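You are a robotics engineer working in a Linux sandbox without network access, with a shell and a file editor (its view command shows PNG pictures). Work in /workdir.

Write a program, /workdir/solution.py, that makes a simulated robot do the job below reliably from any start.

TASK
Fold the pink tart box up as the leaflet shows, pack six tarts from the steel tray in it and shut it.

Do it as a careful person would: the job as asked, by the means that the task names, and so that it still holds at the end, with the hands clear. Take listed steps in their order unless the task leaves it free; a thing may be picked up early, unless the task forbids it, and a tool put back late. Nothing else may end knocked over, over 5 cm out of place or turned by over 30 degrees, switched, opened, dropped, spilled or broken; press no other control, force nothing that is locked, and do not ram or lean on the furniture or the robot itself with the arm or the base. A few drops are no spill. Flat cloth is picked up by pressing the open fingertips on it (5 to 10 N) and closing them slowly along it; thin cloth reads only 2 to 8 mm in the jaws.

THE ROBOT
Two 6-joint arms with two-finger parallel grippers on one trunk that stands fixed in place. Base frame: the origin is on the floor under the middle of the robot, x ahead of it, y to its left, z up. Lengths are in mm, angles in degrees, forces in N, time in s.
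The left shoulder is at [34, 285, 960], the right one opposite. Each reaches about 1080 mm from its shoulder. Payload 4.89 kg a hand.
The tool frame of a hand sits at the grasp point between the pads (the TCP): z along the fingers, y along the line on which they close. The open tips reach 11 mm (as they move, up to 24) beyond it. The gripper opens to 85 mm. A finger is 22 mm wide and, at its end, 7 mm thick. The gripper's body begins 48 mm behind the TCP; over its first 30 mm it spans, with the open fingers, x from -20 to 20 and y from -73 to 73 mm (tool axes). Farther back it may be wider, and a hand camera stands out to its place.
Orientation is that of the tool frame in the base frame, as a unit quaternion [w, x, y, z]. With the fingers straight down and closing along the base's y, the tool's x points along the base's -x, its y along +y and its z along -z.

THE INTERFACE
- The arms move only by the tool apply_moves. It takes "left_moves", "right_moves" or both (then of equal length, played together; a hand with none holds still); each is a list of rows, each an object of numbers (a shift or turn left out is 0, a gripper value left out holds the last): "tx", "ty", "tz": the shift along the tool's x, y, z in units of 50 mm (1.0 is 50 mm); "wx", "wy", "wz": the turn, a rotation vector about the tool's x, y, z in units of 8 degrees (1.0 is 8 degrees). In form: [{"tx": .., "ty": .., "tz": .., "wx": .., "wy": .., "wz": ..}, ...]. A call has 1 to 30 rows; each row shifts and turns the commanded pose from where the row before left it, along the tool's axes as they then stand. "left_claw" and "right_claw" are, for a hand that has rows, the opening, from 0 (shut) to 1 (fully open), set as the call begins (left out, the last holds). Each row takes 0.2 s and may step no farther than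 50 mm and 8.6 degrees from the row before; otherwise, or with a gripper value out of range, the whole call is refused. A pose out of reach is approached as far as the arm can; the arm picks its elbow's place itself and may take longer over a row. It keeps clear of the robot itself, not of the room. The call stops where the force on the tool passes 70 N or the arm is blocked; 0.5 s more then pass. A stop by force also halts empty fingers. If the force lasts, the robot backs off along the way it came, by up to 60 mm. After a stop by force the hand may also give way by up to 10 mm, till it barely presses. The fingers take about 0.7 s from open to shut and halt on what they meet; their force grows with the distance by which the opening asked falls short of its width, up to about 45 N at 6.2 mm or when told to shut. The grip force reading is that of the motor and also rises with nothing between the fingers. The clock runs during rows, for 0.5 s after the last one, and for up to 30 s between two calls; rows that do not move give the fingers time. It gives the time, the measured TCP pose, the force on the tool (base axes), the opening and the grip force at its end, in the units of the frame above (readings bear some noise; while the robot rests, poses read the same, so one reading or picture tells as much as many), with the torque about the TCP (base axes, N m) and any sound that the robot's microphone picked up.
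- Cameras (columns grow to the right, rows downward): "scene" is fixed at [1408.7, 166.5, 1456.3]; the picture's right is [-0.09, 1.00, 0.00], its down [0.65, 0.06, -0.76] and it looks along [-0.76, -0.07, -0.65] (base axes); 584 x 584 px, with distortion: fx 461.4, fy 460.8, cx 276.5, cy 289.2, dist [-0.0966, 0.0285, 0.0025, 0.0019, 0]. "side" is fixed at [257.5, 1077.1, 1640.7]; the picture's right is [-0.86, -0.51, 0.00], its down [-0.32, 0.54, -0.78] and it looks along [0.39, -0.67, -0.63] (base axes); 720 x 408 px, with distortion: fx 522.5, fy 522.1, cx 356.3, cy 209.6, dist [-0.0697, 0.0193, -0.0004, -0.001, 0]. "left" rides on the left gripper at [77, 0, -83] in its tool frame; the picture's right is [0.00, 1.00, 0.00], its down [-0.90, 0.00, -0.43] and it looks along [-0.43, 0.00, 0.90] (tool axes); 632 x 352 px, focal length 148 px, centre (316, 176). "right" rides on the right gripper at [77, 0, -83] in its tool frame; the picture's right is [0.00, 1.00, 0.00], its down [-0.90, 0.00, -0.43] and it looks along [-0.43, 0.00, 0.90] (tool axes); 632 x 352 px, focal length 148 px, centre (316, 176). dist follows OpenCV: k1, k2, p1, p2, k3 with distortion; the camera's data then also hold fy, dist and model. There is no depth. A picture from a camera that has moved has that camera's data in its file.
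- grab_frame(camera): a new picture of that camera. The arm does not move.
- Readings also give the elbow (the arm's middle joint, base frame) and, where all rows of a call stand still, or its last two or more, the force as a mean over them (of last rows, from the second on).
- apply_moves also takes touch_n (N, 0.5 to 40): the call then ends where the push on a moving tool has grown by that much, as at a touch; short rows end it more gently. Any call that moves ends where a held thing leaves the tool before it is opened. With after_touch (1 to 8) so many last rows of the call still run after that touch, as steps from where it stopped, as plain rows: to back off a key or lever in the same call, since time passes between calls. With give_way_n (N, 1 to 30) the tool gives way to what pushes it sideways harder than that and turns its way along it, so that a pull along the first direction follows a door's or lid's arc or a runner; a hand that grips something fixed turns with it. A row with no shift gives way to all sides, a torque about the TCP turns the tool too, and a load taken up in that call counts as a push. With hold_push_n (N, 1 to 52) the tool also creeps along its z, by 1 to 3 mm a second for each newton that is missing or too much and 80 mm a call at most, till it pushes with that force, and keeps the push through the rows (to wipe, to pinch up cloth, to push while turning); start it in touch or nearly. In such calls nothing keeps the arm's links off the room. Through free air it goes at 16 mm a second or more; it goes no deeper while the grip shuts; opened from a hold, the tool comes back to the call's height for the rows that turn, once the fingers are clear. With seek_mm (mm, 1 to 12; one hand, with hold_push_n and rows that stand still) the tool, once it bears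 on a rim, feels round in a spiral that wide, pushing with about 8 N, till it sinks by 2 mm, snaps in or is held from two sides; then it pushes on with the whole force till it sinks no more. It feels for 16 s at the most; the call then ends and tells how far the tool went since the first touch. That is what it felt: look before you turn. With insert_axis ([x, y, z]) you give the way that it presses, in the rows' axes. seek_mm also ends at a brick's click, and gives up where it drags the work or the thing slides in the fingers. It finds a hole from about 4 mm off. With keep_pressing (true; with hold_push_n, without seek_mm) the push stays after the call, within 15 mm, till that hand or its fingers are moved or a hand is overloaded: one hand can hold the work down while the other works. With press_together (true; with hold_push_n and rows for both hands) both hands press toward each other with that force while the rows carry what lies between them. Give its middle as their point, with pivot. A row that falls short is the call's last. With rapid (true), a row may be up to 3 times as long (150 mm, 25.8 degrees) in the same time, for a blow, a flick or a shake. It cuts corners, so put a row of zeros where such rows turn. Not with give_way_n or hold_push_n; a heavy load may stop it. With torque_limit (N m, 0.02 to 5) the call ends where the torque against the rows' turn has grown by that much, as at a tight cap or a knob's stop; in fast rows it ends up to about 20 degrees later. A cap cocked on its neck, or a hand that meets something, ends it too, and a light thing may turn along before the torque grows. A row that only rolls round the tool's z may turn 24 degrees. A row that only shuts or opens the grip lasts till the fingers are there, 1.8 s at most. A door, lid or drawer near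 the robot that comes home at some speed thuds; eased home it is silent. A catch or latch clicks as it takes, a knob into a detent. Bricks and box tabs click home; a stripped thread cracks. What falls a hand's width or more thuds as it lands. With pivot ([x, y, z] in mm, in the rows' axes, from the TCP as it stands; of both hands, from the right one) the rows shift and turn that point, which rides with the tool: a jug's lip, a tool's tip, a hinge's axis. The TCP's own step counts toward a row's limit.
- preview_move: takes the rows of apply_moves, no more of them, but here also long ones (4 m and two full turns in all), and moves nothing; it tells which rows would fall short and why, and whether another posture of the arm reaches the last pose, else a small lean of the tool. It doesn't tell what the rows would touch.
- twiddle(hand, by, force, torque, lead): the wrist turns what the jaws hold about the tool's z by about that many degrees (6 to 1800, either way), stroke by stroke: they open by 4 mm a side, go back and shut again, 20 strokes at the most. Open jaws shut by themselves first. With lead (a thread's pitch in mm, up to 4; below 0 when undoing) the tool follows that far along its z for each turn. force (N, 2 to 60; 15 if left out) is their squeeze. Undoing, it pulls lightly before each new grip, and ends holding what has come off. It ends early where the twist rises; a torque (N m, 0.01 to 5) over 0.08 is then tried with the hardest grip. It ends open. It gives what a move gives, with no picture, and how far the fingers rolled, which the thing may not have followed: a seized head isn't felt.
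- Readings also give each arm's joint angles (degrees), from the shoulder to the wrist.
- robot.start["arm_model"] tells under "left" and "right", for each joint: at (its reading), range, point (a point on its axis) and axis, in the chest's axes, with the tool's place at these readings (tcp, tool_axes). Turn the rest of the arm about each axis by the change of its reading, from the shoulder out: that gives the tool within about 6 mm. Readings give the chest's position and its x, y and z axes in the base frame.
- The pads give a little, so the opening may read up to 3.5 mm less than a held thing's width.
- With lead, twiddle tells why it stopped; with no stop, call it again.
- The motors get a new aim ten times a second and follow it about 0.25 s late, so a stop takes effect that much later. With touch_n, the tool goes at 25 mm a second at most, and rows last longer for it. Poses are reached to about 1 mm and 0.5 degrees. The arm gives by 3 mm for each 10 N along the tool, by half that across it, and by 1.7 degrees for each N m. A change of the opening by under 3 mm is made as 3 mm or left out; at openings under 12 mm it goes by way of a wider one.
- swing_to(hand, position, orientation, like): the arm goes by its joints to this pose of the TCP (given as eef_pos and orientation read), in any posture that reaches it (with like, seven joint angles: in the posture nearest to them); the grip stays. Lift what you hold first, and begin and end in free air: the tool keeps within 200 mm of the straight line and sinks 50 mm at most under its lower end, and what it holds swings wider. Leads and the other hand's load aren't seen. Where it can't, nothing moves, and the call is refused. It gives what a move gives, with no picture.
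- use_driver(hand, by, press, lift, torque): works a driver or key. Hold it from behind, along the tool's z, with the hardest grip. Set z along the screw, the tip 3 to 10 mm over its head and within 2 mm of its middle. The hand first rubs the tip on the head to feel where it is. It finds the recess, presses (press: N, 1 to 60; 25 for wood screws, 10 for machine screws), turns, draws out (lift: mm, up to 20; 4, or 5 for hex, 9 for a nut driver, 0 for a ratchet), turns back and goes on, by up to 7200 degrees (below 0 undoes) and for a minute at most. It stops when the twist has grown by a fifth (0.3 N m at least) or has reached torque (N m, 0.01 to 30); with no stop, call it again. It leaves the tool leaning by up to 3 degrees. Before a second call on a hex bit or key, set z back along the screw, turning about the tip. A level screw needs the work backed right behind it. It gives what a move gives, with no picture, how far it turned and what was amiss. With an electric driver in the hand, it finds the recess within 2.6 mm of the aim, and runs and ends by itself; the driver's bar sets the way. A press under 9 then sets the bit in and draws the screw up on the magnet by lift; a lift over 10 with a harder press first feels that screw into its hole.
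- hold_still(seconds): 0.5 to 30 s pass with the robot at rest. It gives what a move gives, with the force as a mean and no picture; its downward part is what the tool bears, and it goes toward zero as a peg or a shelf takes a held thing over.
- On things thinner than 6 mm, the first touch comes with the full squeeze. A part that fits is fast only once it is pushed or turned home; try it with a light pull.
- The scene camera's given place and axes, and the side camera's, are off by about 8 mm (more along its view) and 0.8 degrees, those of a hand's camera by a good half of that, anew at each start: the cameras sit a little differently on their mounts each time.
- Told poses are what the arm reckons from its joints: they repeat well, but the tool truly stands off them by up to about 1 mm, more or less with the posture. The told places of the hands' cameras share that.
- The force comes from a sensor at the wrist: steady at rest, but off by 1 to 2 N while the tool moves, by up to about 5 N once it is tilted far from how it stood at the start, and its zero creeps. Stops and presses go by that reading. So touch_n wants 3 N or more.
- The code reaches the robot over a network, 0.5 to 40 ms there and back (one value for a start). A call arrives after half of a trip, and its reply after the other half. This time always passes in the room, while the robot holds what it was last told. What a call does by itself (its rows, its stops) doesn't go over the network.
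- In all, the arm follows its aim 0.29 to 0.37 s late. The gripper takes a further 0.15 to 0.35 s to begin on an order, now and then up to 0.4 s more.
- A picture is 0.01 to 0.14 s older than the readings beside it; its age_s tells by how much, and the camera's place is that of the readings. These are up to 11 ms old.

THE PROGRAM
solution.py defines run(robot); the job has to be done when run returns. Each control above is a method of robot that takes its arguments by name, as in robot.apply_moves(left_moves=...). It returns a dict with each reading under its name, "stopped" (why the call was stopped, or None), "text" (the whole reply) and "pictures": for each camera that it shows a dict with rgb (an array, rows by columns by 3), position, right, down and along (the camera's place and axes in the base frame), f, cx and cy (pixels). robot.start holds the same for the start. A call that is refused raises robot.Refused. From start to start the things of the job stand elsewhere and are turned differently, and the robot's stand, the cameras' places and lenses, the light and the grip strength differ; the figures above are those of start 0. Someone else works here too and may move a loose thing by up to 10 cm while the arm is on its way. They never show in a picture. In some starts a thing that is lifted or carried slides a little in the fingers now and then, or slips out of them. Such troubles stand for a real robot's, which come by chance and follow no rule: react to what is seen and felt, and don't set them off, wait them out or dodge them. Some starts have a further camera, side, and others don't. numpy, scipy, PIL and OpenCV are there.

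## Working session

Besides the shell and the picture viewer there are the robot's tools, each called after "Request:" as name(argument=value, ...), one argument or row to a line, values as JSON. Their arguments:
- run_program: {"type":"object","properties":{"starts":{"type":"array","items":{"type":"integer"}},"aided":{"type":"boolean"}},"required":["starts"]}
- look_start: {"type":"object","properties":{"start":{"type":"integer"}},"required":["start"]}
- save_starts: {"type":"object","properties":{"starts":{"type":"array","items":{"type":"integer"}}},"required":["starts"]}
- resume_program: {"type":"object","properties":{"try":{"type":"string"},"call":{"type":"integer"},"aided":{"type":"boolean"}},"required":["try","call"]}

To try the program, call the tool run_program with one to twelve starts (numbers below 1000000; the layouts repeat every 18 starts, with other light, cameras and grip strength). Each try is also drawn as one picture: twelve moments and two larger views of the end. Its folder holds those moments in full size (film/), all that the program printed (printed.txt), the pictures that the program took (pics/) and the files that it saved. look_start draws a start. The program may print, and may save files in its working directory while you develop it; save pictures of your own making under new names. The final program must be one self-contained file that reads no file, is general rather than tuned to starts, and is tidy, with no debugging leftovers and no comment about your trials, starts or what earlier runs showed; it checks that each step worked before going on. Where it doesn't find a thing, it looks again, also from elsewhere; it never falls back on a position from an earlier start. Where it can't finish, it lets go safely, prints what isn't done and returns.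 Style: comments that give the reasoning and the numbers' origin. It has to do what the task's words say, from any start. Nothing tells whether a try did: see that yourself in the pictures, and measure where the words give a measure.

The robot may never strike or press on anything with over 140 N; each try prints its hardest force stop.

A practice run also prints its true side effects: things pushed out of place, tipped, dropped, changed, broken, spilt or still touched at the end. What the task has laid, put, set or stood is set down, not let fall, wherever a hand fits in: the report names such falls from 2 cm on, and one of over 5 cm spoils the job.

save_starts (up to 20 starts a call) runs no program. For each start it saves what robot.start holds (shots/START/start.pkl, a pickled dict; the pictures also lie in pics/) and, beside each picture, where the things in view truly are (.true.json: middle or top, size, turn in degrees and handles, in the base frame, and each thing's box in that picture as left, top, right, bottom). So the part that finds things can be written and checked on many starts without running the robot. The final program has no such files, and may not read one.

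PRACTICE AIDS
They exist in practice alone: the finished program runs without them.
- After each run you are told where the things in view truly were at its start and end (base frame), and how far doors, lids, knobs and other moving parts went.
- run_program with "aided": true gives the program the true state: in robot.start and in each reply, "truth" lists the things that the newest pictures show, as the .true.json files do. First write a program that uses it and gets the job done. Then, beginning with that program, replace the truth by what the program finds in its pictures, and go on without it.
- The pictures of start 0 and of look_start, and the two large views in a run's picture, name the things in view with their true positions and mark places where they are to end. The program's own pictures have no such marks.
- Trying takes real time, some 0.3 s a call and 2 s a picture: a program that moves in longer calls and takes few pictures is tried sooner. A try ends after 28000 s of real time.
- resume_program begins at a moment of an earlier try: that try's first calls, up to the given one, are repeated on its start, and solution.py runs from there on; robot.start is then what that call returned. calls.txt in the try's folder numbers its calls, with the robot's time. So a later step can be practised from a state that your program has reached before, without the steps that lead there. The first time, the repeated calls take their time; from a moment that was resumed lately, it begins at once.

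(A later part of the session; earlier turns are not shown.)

View /workdir/v/a.png

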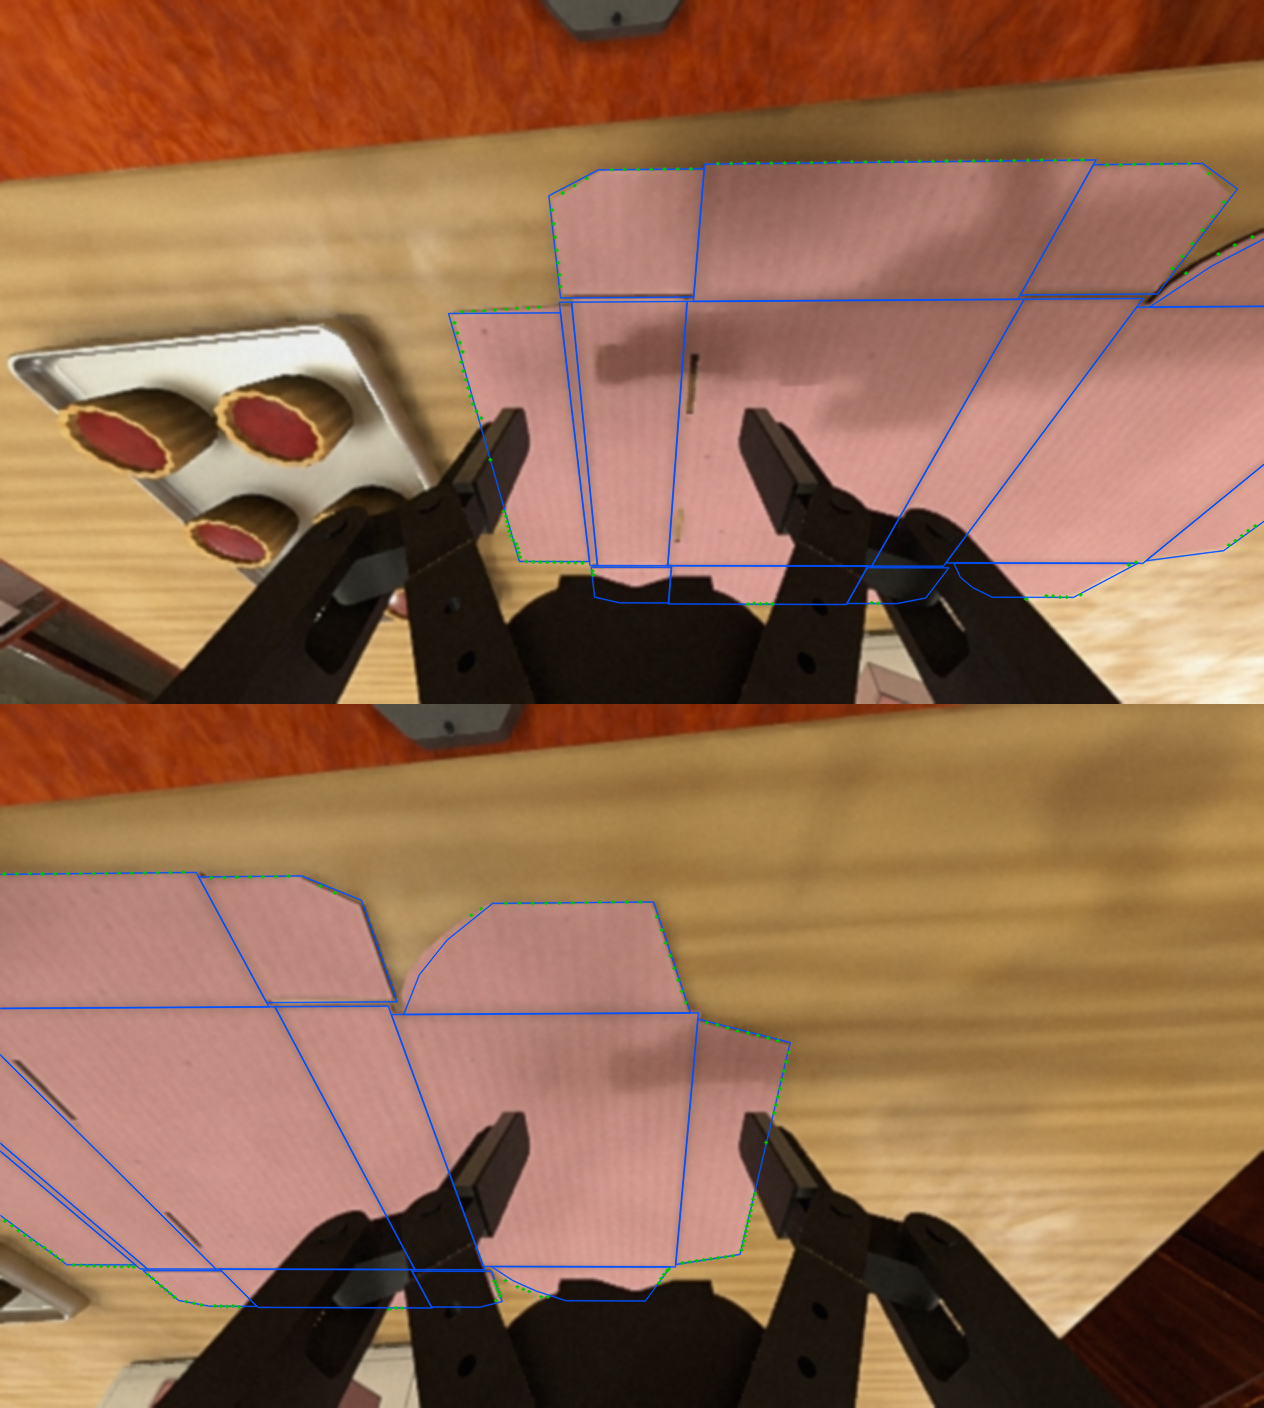

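```bash
cd /workdir && ls -la && cat lib.py
```

```text
total 160
drwxr-xr-x  9 agent agent  4096 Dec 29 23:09 .
drwxr-xr-x 22 root  root   4096 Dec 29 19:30 ..
drwxr-xr-x  2 agent agent  4096 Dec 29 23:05 __pycache__
-rw-r--r--  1 agent agent  1154 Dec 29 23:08 dv.py
-rw-r--r--  1 agent agent   551 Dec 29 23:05 e.py
-rw-r--r--  1 agent agent  1432 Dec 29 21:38 e_full1.py
-rw-r--r--  1 agent agent  1530 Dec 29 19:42 geo.py
-rw-r--r--  1 agent agent  2324 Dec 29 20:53 kin.py
-rw-r--r--  1 agent agent   705 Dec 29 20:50 lay.py
-rw-r--r--  1 agent agent  5454 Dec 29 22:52 lib.py
-rw-r--r--  1 agent agent  5454 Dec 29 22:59 lib_v1.py
-rw-r--r--  1 agent agent    93 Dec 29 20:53 mk.sh
-rw-r--r--  1 agent agent   470 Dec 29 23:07 mo.py
-rw-r--r--  1 agent agent   639 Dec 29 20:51 mont.py
drwxr-xr-x  2 agent agent  4096 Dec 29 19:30 pics
drwxr-xr-x 39 agent agent  4096 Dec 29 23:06 runs
drwxr-xr-x 38 agent agent  4096 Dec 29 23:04 shots
-rw-r--r--  1 agent agent 17277 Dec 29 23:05 solution.py
drwxr-xr-x  2 agent agent  4096 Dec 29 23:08 src
drwxr-xr-x  3 agent agent  4096 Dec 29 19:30 start0
-rw-r--r--  1 agent agent 11272 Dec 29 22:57 steps.py
-rw-r--r--  1 agent agent 11272 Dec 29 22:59 steps_v1.py
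-rw-r--r--  1 agent agent   501 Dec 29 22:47 t1.py
-rw-r--r--  1 agent agent   409 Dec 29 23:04 t2.py
-rw-r--r--  1 agent agent  1084 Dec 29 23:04 t3.py
-rw-r--r--  1 agent agent   538 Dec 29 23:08 t4.py
-rw-r--r--  1 agent agent  1726 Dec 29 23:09 t5.py
-rw-r--r--  1 agent agent    75 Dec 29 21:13 tl.sh
drwxr-xr-x  2 agent agent  4096 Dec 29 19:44 v
import numpy as np, cv2, time
from scipy.spatial.transform import Rotation as Rot
np.set_printoptions(precision=1,suppress=True,linewidth=200)
DOWN=np.diag([-1.,1,-1])
HANDS=('left','right')
def rot(ax,deg):
    v={'x':[1,0,0],'y':[0,1,0],'z':[0,0,1]}[ax] if isinstance(ax,str) else ax
    return Rot.from_rotvec(np.radians(deg)*np.array(v,float)/np.linalg.norm(v)).as_matrix()
def quat_R(q): return Rot.from_quat([q[1],q[2],q[3],q[0]]).as_matrix()
def sind(a): return np.sin(np.radians(a))
def cosd(a): return np.cos(np.radians(a))
def reach(w): return np.interp(w,[0,8.8,21,42.4,64.3,85],[24,24.3,24,22.2,17.7,11])
class Rig:
    quiet=False; seen={}
    def __init__(self,robot):
        self.robot=robot; self.now=robot.start; self.aim={}
        for h in HANDS: self.sync(h)
        self.B=(np.zeros(3),np.eye(3)); self.tr={}
        self.note(robot.start)
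    def note(self,r):
        for t in r.get('truth',[]): self.tr[t['name'].replace('pink tart box ','')]=t
        self.last=r.get('truth',[])
    def pose(self,h): return np.array(self.now[h+'_eef_pos']),quat_R(self.now[h+'_orientation'])
    def sync(self,h): self.aim[h]=self.pose(h)
    def force(self,h): return self.B[1].T@np.array(self.now[h+'_contact_force'])
    def truebox(self):
        b=self.tr['pink tart box']; self.B=(np.array([b['centre'][0],b['centre'][1],740.]),rot('z',b['yaw']))
    def at(self,p,R,off=(0,0,24)):
        o,Q=self.B; return o+Q@(np.array(p,float)-R@np.array(off,float)),Q@R
    def tip(self,h,off=(0,0,24)):
        p,R=self.pose(h); o,Q=self.B; return Q.T@(p+R@np.array(off,float)-o)
    def move(self,left=None,right=None,step=40,turn=8,wait=0,**kw):
        paths={h:(w if isinstance(w,list) else [w]) for h,w in (('left',left),('right',right)) if w is not None}
        n=max(map(len,paths.values()))
        ends={h:[] for h in paths}; cur={h:self.aim[h] for h in paths}
        for k in range(n):
            tgt={h:w[min(k,len(w)-1)] for h,w in paths.items()}
            rv={h:Rot.from_matrix(cur[h][1].T@tgt[h][1]).as_rotvec() for h in paths}
            m=max(1,int(np.ceil(max(max(np.linalg.norm(tgt[h][0]-cur[h][0])/step,np.degrees(np.linalg.norm(rv[h]))/turn) for h in paths)-1e-6)))
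            for h in paths:
                p,R=cur[h]
                ends[h]+=[(p+(tgt[h][0]-p)*j/m,R@Rot.from_rotvec(rv[h]*j/m).as_matrix()) for j in range(1,m+1)]
                cur[h]=tgt[h]
        for h in paths: ends[h]+=[cur[h]]*wait
        def rows(a,seq):
            out=[]
            for b in seq:
                t=a[1].T@(b[0]-a[0])/50; w=np.degrees(Rot.from_matrix(a[1].T@b[1]).as_rotvec())/8
                out.append(dict(zip(('tx','ty','tz','wx','wy','wz'),map(float,np.r_[t,w].round(7))))); a=b
            return out
        for k in range(0,len(ends[h]),30):
            self.now=self.robot.apply_moves(**{h+'_moves':rows(self.aim[h],ends[h][k:k+30]) for h in paths},**kw); self.note(self.now)
            msg=self.now['text'].split('clock')[0].strip()
            for ln in self.now['text'].split('\n'):
                if any(w in ln.lower() for w in('sound','heard','click','thud')): print('~~',self.now['clock'],ln[:200])
            if msg and 'as much as was asked' not in msg: print('!!',self.now['clock'],msg[:300])
            if self.now['stopped'] and 'touch_n' not in kw: print('!! STOP',self.now['clock'],self.now['stopped'][:80])
            if self.now['stopped'] or 'stopped' in msg:
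                for h in paths: self.sync(h)
                if 'held thing' in (self.now['stopped'] or ''):
                    row=int(self.now['stopped'].split('row ')[1].split()[0])
                    return self.move(**{h:ends[h][k+row-1:] for h in paths},step=step,turn=turn,**kw)
                return False
            for h in paths:
                self.aim[h]=ends[h][k:k+30][-1]
                e=np.linalg.norm(self.aim[h][0]-self.pose(h)[0])
                if e>4 and not self.quiet and 'hold_push_n' not in kw and np.linalg.norm(self.force(h))<4: print('!! short',h,self.now['clock'],round(e,1)); self.sync(h)
        return True
    def go(self,h,path,claw=None,**kw):
        if claw is not None: kw[h+'_claw']=claw
        return self.move(**{h:path},**kw)
    def shift(self,h,d,**kw):
        p,R=self.aim[h]; return self.go(h,(p+self.B[1]@np.array(d,float),R),**kw)
    def snap(self,*cams):
        for c in cams: r=self.robot.grab_frame(camera=c); self.note(r)
        return r['pictures'][c]
    def log(self,tag,*hs):
        short=lambda n:''.join(w[0].upper() if w in('left','right') else w[:2] for w in n.replace('pink tart box ','').split())
        b=self.tr['pink tart box']; ang={short(t['name']):round(t['now']) for t in self.last if 'now' in t}
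        ch={k:v for k,v in ang.items() if self.seen.get(k,0)!=v}; self.seen.update(ang)
        bx=(*b['centre'],b['yaw'],b['tilt']); moved=bx!=self.seen.get('box'); self.seen['box']=bx
        print(tag,self.now['clock'],*[f"{h[0]}:{self.tip(h)} F{self.force(h)} w{self.now[h+'_gripper_width']}" for h in hs],
              ' '.join(f"{k}={v}" for k,v in sorted(ch.items())),*(['| box',*[round(x) for x in bx]] if moved else []))
    def push(self,h,d,n,path=None,**kw):
        ax=list(map(float,self.aim[h][1].T@self.B[1]@np.array(d,float)))
        return self.go(h,path or self.aim[h],hold_push_n=n,insert_axis=ax,**kw)
    def leave(self,h,d,**kw):
        self.sync(h); self.quiet=True; self.shift(h,d,**kw); self.quiet=False; self.sync(h)
```

```bash
cd /workdir && cat steps.py && cat e_full1.py && cat e.py
```

```text
def hand_R(yaw=0,lean=0,pull=0):
    return rot('y',-pull)@rot('x',lean)@rot('z',yaw)@DOWN
def cur(r,h,off):
    p,Rw=r.aim[h]; return r.B[1].T@(p+Rw@np.array(off,float)-r.B[0])
def low_corner(R):
    pts=[np.array([a,b,24.]) for a in (-11,11) for b in (-7,7)]
    z=np.array([(R@p)[2] for p in pts]); return np.mean([p for p,q in zip(pts,z) if q<z.min()+.1],0)
def pin_pose(r,xy,R,z): return r.at([*xy,z],R,low_corner(R))
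def pin(r,h,xy,R,n=40):
    r.go(h,pin_pose(r,xy,R,6),claw=0)
    r.push(h,[0,0,-1],n,wait=3,keep_pressing=True); r.log('pin',h)
def unpin(r,h,up=45): r.leave(h,[0,0,up],step=15)
def drag(r,h,d,yaw=0,at=(0,0),R=None):
    R=hand_R(0) if R is None else R
    off=(0,0,11)
    r.go(h,[r.at([*at,60],R,off),r.at([*at,6],R,off)],claw=1)
    r.push(h,[0,0,-1],10,wait=2)
    r.push(h,[0,0,-1],10,r.at([at[0]+d[0],at[1]+d[1],6],rot('z',yaw)@R,off),step=6,turn=2); r.log('drag',h)
    r.leave(h,[0,0,50]); r.truebox()
class Flap:
    def __init__(s,hinge,heading,L,leads=False):
        s.o=np.array([*hinge,0.]); s.Q=rot('z',heading); s.L=L; s.sg=-1 if leads else 1
        s.R0=rot('z',180 if leads else 0)@DOWN; s.w=30
        s.A=np.array([-11*s.sg,22*s.sg,reach(30)]); s.M=s.A*[1,0,1]
    def at(s,r,p,R=np.eye(3),off=None):
        return r.at(s.o+s.Q@np.array(p,float),s.Q@R@s.R0,s.M if off is None else off)
    def cur(s,r,h,off): return s.Q.T@(cur(r,h,off)-s.o)
    def over(s,r,z=90): return s.at(r,[-s.L-5,22,z],rot('z',-3),s.A)
def lift(r,h,f,N=14,gap=5):
    R=rot('z',-3); e=f.Q[:,0]; L=f.L
    r.go(h,f.at(r,[-L-gap,22,4],R,f.A),claw=30/85)
    r.shift(h,[0,0,-6],step=2,touch_n=3)
    r.shift(h,e*(gap-1)+[0,0,-.5],step=6)
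    r.push(h,e,N,wait=1,keep_pressing=True); r.log('push',h)
    a0=f.cur(r,h,f.A); W=44
    path=[f.at(r,a0+[0,0,W*sind(a)+.15*a],rot('x',a)@R,f.A) for a in (1,2,3.5,5,7)]
    a1=a0+[0,0,W*sind(7)+1.05]
    path+=[f.at(r,a1-[max(0,W*sind(y)),0,0],rot('x',7)@rot('z',y),f.A) for y in (-1,1,3)]
    p0,Rw=path[-1]
    path+=[(p0+r.B[1]@f.Q@np.array([L*(cosd(7)-cosd(a)),0,L*(sind(a)-sind(7))]),Rw) for a in (9,12,15,18,22,26,30,34,38)]
    r.push(h,e,N,path); r.log('lifted',h); r.sync(h)
    p,Rw=r.aim[h]; r.aim[h]=(p-r.B[1]@e*(r.force(h)@e)/3,Rw)
def on_face(r,f,a,s): return f.at(r,[-s*cosd(a)-sind(a),0,1+s*sind(a)-cosd(a)])
def fold_side(r,h,f,peak=168):
    r.go(h,[f.at(r,[-33,0,32]),f.at(r,[-20,0,38])]+[on_face(r,f,a,44) for a in (90,110,130,145,157)]+[f.at(r,[43,0,8]),f.at(r,[43,0,1])],step=14,wait=1); r.log('peak',h)
    r.go(h,[on_face(r,f,a,43) for a in (160,140,115,90)]+[f.at(r,[-10,0,55]),f.at(r,[-10,0,100])],step=22); r.sync(h); r.log('free',h)
def fold_ear(r,h,sx,sy,R):
    z=16
    P=lambda x,y,z=z: r.at([sx*x,sy*y,z],R)
    r.go(h,[P(152,88,95),P(152,88),P(140,102),P(124,114),P(108,117)],claw=0,step=25); r.log('ear0',h)
    r.go(h,[P(105,117)]*3+[P(100,100),P(96,84),P(86,60),P(84,46)],claw=44/85,step=9); r.log('ear2',h)
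    r.go(h,[P(91,44)]*2,claw=26/85)
    r.go(h,[P(97,44)]*3,claw=13/85); r.log('ear3',h)
    r.go(h,[P(97,44,40),P(97,44,100)],step=25); r.sync(h); r.log('ear4',h)
def fold_flat(r,h,f,z=16,d=34):
    r.go(h,[f.at(r,[-22,0,22]),f.at(r,[0,0,22]),f.at(r,[20,0,20]),f.at(r,[d,0,z])],step=10,wait=2); r.log('peak',h)
    r.go(h,[f.at(r,[15,0,26]),f.at(r,[-10,0,36]),f.at(r,[-30,0,50]),f.at(r,[-35,0,100])],step=20); r.sync(h); r.log('free',h)
def lift_long(r,h,f,N=11):
    R=rot('z',-3); e=f.Q[:,0]; L=f.L
    r.go(h,f.at(r,[-L-5,22,4],R,f.A),claw=30/85)
    r.shift(h,[0,0,-6],step=2,touch_n=3)
    r.shift(h,e*4+[0,0,-.5],step=4)
    r.push(h,e,N,wait=1,keep_pressing=True); r.log('push',h)
    a0=f.cur(r,h,f.A); W=44
    path=[f.at(r,a0+[0,0,W*sind(a)+.15*a],rot('x',a)@R,f.A) for a in (1,2,3.5,5,7,9,11)]
    a1=a0+[0,0,W*sind(11)+1.65]
    path+=[f.at(r,a1-[max(0,W*sind(y)),0,0],rot('x',11)@rot('z',y),f.A) for y in (-1,1,3)]
    p0,Rw=path[-1]
    path+=[(p0+r.B[1]@f.Q@np.array([L*(cosd(5)-cosd(a)),0,L*(sind(a)-sind(5))]),Rw) for a in (7,9,11,13)]
    r.push(h,e,N,path); r.log('lifted',h); r.sync(h)
    p,Rw=r.aim[h]; r.aim[h]=(p-r.B[1]@e*(r.force(h)@e)/3,Rw)
def pre_crease(r,h):
    f=Flap((0,-128.2),90,58)
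    lift(r,h,f)
    r.go(h,[f.at(r,[d,0,z]) for d,z in ((-30,32),(-12,36),(0,38),(14,35),(24,28),(28,24))],step=10,wait=1); r.log('peak',h)
    r.go(h,[f.at(r,[15,0,34]),f.at(r,[-10,0,42]),f.at(r,[-30,0,50]),f.at(r,[-35,0,80])],step=20); r.sync(h); r.log('free',h)
def front_wall(r,h):
    f=Flap((0,-75.6),90,54)
    r.go(h,f.at(r,[-85,22,70],rot('z',-3),f.A))
    lift(r,h,f,gap=28)
    r.go(h,[f.at(r,p) for p in ([-35,0,33],[-20,0,38],[-3,0,40])],step=12); r.log('up',h)
    r.go(h,[f.at(r,[-10,0,42]),f.at(r,[-45,0,45]),f.at(r,[-55,0,100])],step=15); r.sync(h); r.log('free',h)
def roll_in(r,h):
    def O(y,z,lean,w): return r.at([0,y,z],hand_R(0,lean),(0,-w/2,reach(w)))
    r.go(h,[O(-150,90,30,0),O(-150,50,62,0),O(-125,26,62,0)],claw=0); r.log('ri0',h)
    r.go(h,[O(-108,28,62,0),O(-95,37,62,0),O(-84,42,62,0)],step=8); r.log('ri1',h)
    W=44
    r.go(h,[O(-88,36,62,22)]*2,claw=22/85); r.log('ri2',h)
    r.go(h,[O(-81,42,62,W)]*3,claw=W/85); r.log('ri3',h)
    for y,z,l in ((-78,43,50),(-78,43,35),(-78,43,20),(-78,42,8),(-78,39,0)):
        ok=r.go(h,O(y,z,l,W),step=10,touch_n=12); r.log(f'ri{l}',h)
        if not ok: r.snap('side',h); return
    ok=r.go(h,[O(-78,37,0,32),O(-78,27,0,32)],claw=32/85,step=5,touch_n=12); r.log('ri32',h)
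    if not ok: r.snap('side',h); return
    r.go(h,[O(-78,22,0,20)]*3,claw=20/85,step=5); r.log('ri20',h)
    C=lambda z:r.at([0,-72.8,z],hand_R(0))
    r.go(h,[C(18)]*4,claw=12/85,step=5); r.log('ri12',h)
    r.go(h,[C(18)]*5,claw=0,step=5); r.log('ri0',h)
    r.snap('side',h)
    r.go(h,[C(18)]*4+[C(110)],claw=40/85,step=20); r.sync(h); r.log('out',h)
def fold_over(r,h,f,s=37,z=1):
    r.go(h,[f.at(r,[-28,0,28]),f.at(r,[-17,0,33])]+[on_face(r,f,a,s) for a in (90,110,130,145,160)]+[f.at(r,[s,0,7]),f.at(r,[s,0,z])],step=12,wait=2); r.log('peak',h)
    r.go(h,[on_face(r,f,a,s) for a in (160,140,115,90)]+[f.at(r,[-10,0,50]),f.at(r,[-10,0,100])],step=22); r.sync(h); r.log('free',h)
def lid_pt(t1,t2,s,n):
    ph=t1+t2
    return np.array([75.6+52.4*cosd(t1)+s*cosd(ph)-n*sind(ph),1+52.4*sind(t1)+s*sind(ph)+n*cosd(ph)])
def raise_lid(r):
    C=lambda z:r.at([55,-72.8,z],hand_R(0))
    W=lambda t1,t2=0,n=20:r.at([-97,*lid_pt(t1,t2,66,n)],hand_R(90,-40+t1+t2))
    r.move(right=C(90),left=r.at([-97,250,100],hand_R(90,-40)),left_claw=24/85,right_claw=26/85)
    r.move(right=[C(55),C(25)],left=[r.at([-97,222,54],hand_R(90,-40)),W(0)],step=12)
    r.move(right=[C(25)]*4,left=[W(0)]*4,left_claw=0,right_claw=0); r.log('grip','left','right')
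    for t in (30,60,80,90):
        r.go('left',[W(a) for a in range(t-20 if t<90 else 85,t+1,5) ],step=15); r.log(f'up{t}','left','right')
    r.now=r.robot.hold_still(seconds=10)
    r.go('left',[W(a) for a in range(85,54,-5)],step=15); r.log('back','left','right')
    r.go('left',[W(55)]*3+[W(55,0,40),W(55,0,90)],claw=24/85,step=15); r.log('free','left','right')
    r.go('right',[C(25)]*3+[C(100)],claw=26/85)
    r.go('left',[r.at([-150,250,260],hand_R(90,0)),r.at([-100,330,260],hand_R(0,0))]); r.snap('side'); r.log('free')
def pack(r):
    h='right'
    r.go(h,r.at([0,-250,150],hand_R(0)),claw=62/85); r.snap(h)
    tarts=[np.array(t['centre']) for t in r.last if t['name']=='tart']
    for c,(x,y) in zip(tarts,[(56,29),(0,29),(-56,29),(56,-26),(0,-26),(-56,-26)]):
        R=hand_R(45 if x*y<=0 else -45); off=(0,0,22)
        T=lambda z:(np.array([c[0],c[1],z+22.]),r.B[1]@R)
        S=lambda z:r.at([x,y,z],R,off)
        r.go(h,[T(815)],claw=62/85); r.go(h,[T(770),T(750)],step=20)
        r.go(h,[T(750)]*4,claw=43/85); r.log('got',h); print(r.now['right_gripper_force'])
        r.go(h,[T(770),T(812),S(72),S(30)],step=30); r.go(h,S(8.5),step=8); r.log('down',h)
        r.go(h,[S(8.5)]*3+[S(35),S(80)],claw=52/85,step=25); r.log('up',h); r.truebox()
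    r.snap(h); print([(r.B[1].T@(np.array(t['centre'])-r.B[0])).round() for t in r.last if t['name']=='tart'])
def shut(r):
    h='left'; R=hand_R(0,-45); off=(0,-7,24)
    def K(ph,n=-1,s=118):
        t1=np.interp(ph,[0,60,110,150,180],[0,60,82,86,90]); return r.at([0,*lid_pt(t1,ph-t1,s,n)],R,off)
    r.go(h,[r.at([0,330,200],R,off),r.at([0,290,90],R,off),K(22)],claw=0); r.log('behind',h)
    for a in (40,60,80,100,120,135,150,160,170,176):
        ok=r.go(h,K(a),step=12,touch_n=10); r.log(f'k{a}',h)
        if not ok: break
    r.snap('side')
    r.push(h,[0,0,-1],15,wait=5); r.log('press',h); r.snap('side')
    r.leave(h,[0,0,60]); r.log('off',h); r.snap('side'); r.now=r.robot.hold_still(seconds=10); r.snap('side','left'); r.log('later',h)
def fold_to(r,h,f,peak,s=36):
    A=[a for a in (90,105,120,135) if a<peak]+[peak]
    r.go(h,[f.at(r,[-28,0,28]),f.at(r,[-17,0,33])]+[on_face(r,f,a,s) for a in A],step=12,wait=2); r.log('peak',h)
    r.go(h,[on_face(r,f,a,s) for a in A[::-1]]+[f.at(r,[-15,0,45]),f.at(r,[-25,0,100])],step=22); r.sync(h); r.log('free',h)
def raise_lid(r,top=70):
    C=lambda z:r.at([55,-72.8,z],hand_R(0))
    W=lambda t1,t2=0,n=20:r.at([-97,*lid_pt(t1,t2,66,n)],hand_R(90,-40+t1+t2))
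    r.move(right=C(90),left=r.at([-97,250,100],hand_R(90,-40)),left_claw=24/85,right_claw=26/85)
    r.move(right=[C(55),C(25)],left=[r.at([-97,222,54],hand_R(90,-40)),W(0)],step=12)
    r.move(right=[C(25)]*4,left=[W(0)]*4,left_claw=0,right_claw=0); r.log('grip','left','right')
    r.go('left',[W(a) for a in range(5,top+1,5) ],step=15); r.log(f'up','left','right')
    r.now=r.robot.hold_still(seconds=5)
    r.go('left',[W(a) for a in range(top-5,39,-5)],step=15); r.log('back','left','right')
    r.go('left',[W(40)]*3+[W(40,0,40),W(40,0,90)],claw=24/85,step=15); r.log('free','left','right')
    r.move(right=[C(25)]*3+[C(100)],right_claw=26/85,left=[r.at([-130,250,230],hand_R(60,0)),r.at([-100,330,230],hand_R(0,0))]); r.snap('side'); r.log('free')
def shut(r,s1=70):
    h='left'; R=hand_R(0,-45); off=(0,-7,24); Rr=hand_R(0,40)
    def K(ph,s=118,n=-1):
        t1=np.interp(ph,[0,60,100,150,180],[0,60,88,89,90]); return r.at([0,*lid_pt(t1,ph-t1,s,n)],R,off)
    T=lambda y,z:r.at([0,y,z],Rr,(0,7,24))
    r.move(left=[r.at([0,330,200],R,off),r.at([0,300,80],R,off),K(16)],right=[T(-110,90),T(-90,35),T(-78,35)],left_claw=0,right_claw=0); r.log('behind',h,'right')
    r.go(h,[K(a) for a in range(25,101,10)],step=15); r.log('k100',h,'right')
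    r.go(h,[K(a,s) for a,s in ((105,118),(115,110),(125,98),(135,86),(145,76),(155,s1))],step=10); r.log('k155',h,'right'); r.snap('side'); r.log('')
    r.go('right',[T(-100,45),T(-100,84),T(-80,86)],step=15); r.log('at',h,'right')
    for p in ((-72,83),(-65,79),(-59,77)):
        r.go('right',T(*p),step=4); r.log('tuck',h,'right')
    r.snap('side','right'); r.log('')
    r.move(left=K(161,s1),right=T(-61,66),step=4); r.log('k161',h,'right')
    r.move(left=K(166,s1),right=T(-63,66),step=4); r.log('k166',h,'right')
    r.go('right',[T(-85,70),T(-120,100)],step=10); r.log('away',h,'right'); r.snap('side','right'); r.log('')
    r.go(h,K(178,s1),step=3,touch_n=25); r.log('k178',h)
    r.push(h,[0,0,-1],12,wait=3); r.log('press',h); r.snap('side')
    r.leave(h,[0,0,110],step=10); r.snap('side');r.log('off',h); r.now=r.robot.hold_still(seconds=20); r.snap('side','left'); r.log('later',h)
def run(robot):
    r=Rig(robot); r.truebox()
    R=hand_R(0)
    r.move(left=r.at([-160,150,200],R),right=r.at([0,-20,120],R),left_claw=30/85,right_claw=1)
    drag(r,'right',(-55,45),3)
    near=Flap((-101,30),0,53); far=Flap((101,30),180,53,True)
    Rp=hand_R(0,40)
    r.move(left=near.over(r),right=pin_pose(r,(0,-50),Rp,50),right_claw=0)
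    pin(r,'right',(0,-50),Rp)
    lift(r,'left',near); fold_side(r,'left',near); r.truebox()
    r.go('left',[r.at([-100,100,120],R),r.at([100,100,120],R),far.over(r,110)])
    lift(r,'left',far); fold_side(r,'left',far); r.truebox()
    Re=hand_R(-90)
    fold_ear(r,'left',1,1,Re); fold_ear(r,'left',-1,1,Re)
    unpin(r,'right'); r.go('right',pin_pose(r,(0,-112),hand_R(0,45),25)); pin(r,'right',(0,-112),hand_R(0,45),30); r.truebox()
    fold_ear(r,'left',-1,-1,Re)
    r.go('left',[r.at([-100,-20,130],Re),r.at([100,-20,130],Re)])
    fold_ear(r,'left',1,-1,Re)
    r.go('left',r.at([60,20,130],Re))
    unpin(r,'right'); r.truebox()
    inner=Flap((0,-128.2),90,58)
    Rl=hand_R(0,-45)
    r.move(left=pin_pose(r,(0,-20),Rl,110),right=inner.over(r,60),right_claw=30/85)
    r.go('left',pin_pose(r,(0,-84),Rl,30),claw=0)
    pin(r,'left',(0,-84),Rl)
    pre_crease(r,'right')
    unpin(r,'left',60); r.go('left',pin_pose(r,(0,40),Rl,30)); pin(r,'left',(0,40),Rl,40); r.truebox()
    front_wall(r,'right'); r.snap('side'); r.truebox()
    roll_in(r,'right'); r.snap('side','right')
def run(robot):
    r=Rig(robot); r.truebox()
    def V(h,x,y,z,yaw=0,lean=0,pull=0):
        r.go(h,r.at([x,y,z],hand_R(yaw,lean,pull),(0,0,0)),claw=1,wait=1); r.snap(h)
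    r.go('right',r.at([-100,-400,300],hand_R(0)))
    for v in [(0,60,170),(0,60,280),(0,0,170,70),(0,120,170,-70),(0,60,130,0,-35),(-60,-100,50),(40,-100,50),(-60,60,50),(40,60,50),(-60,240,50),(40,240,50),(-100,400,280)]: V('left',*v)
    for v in [(0,-20,170),(0,-20,280),(0,-60,170,70),(0,-40,170,-70),(0,0,130,0,35),(0,-300,170),(0,-300,90),(-40,-250,130,45)]: V('right',*v)
```

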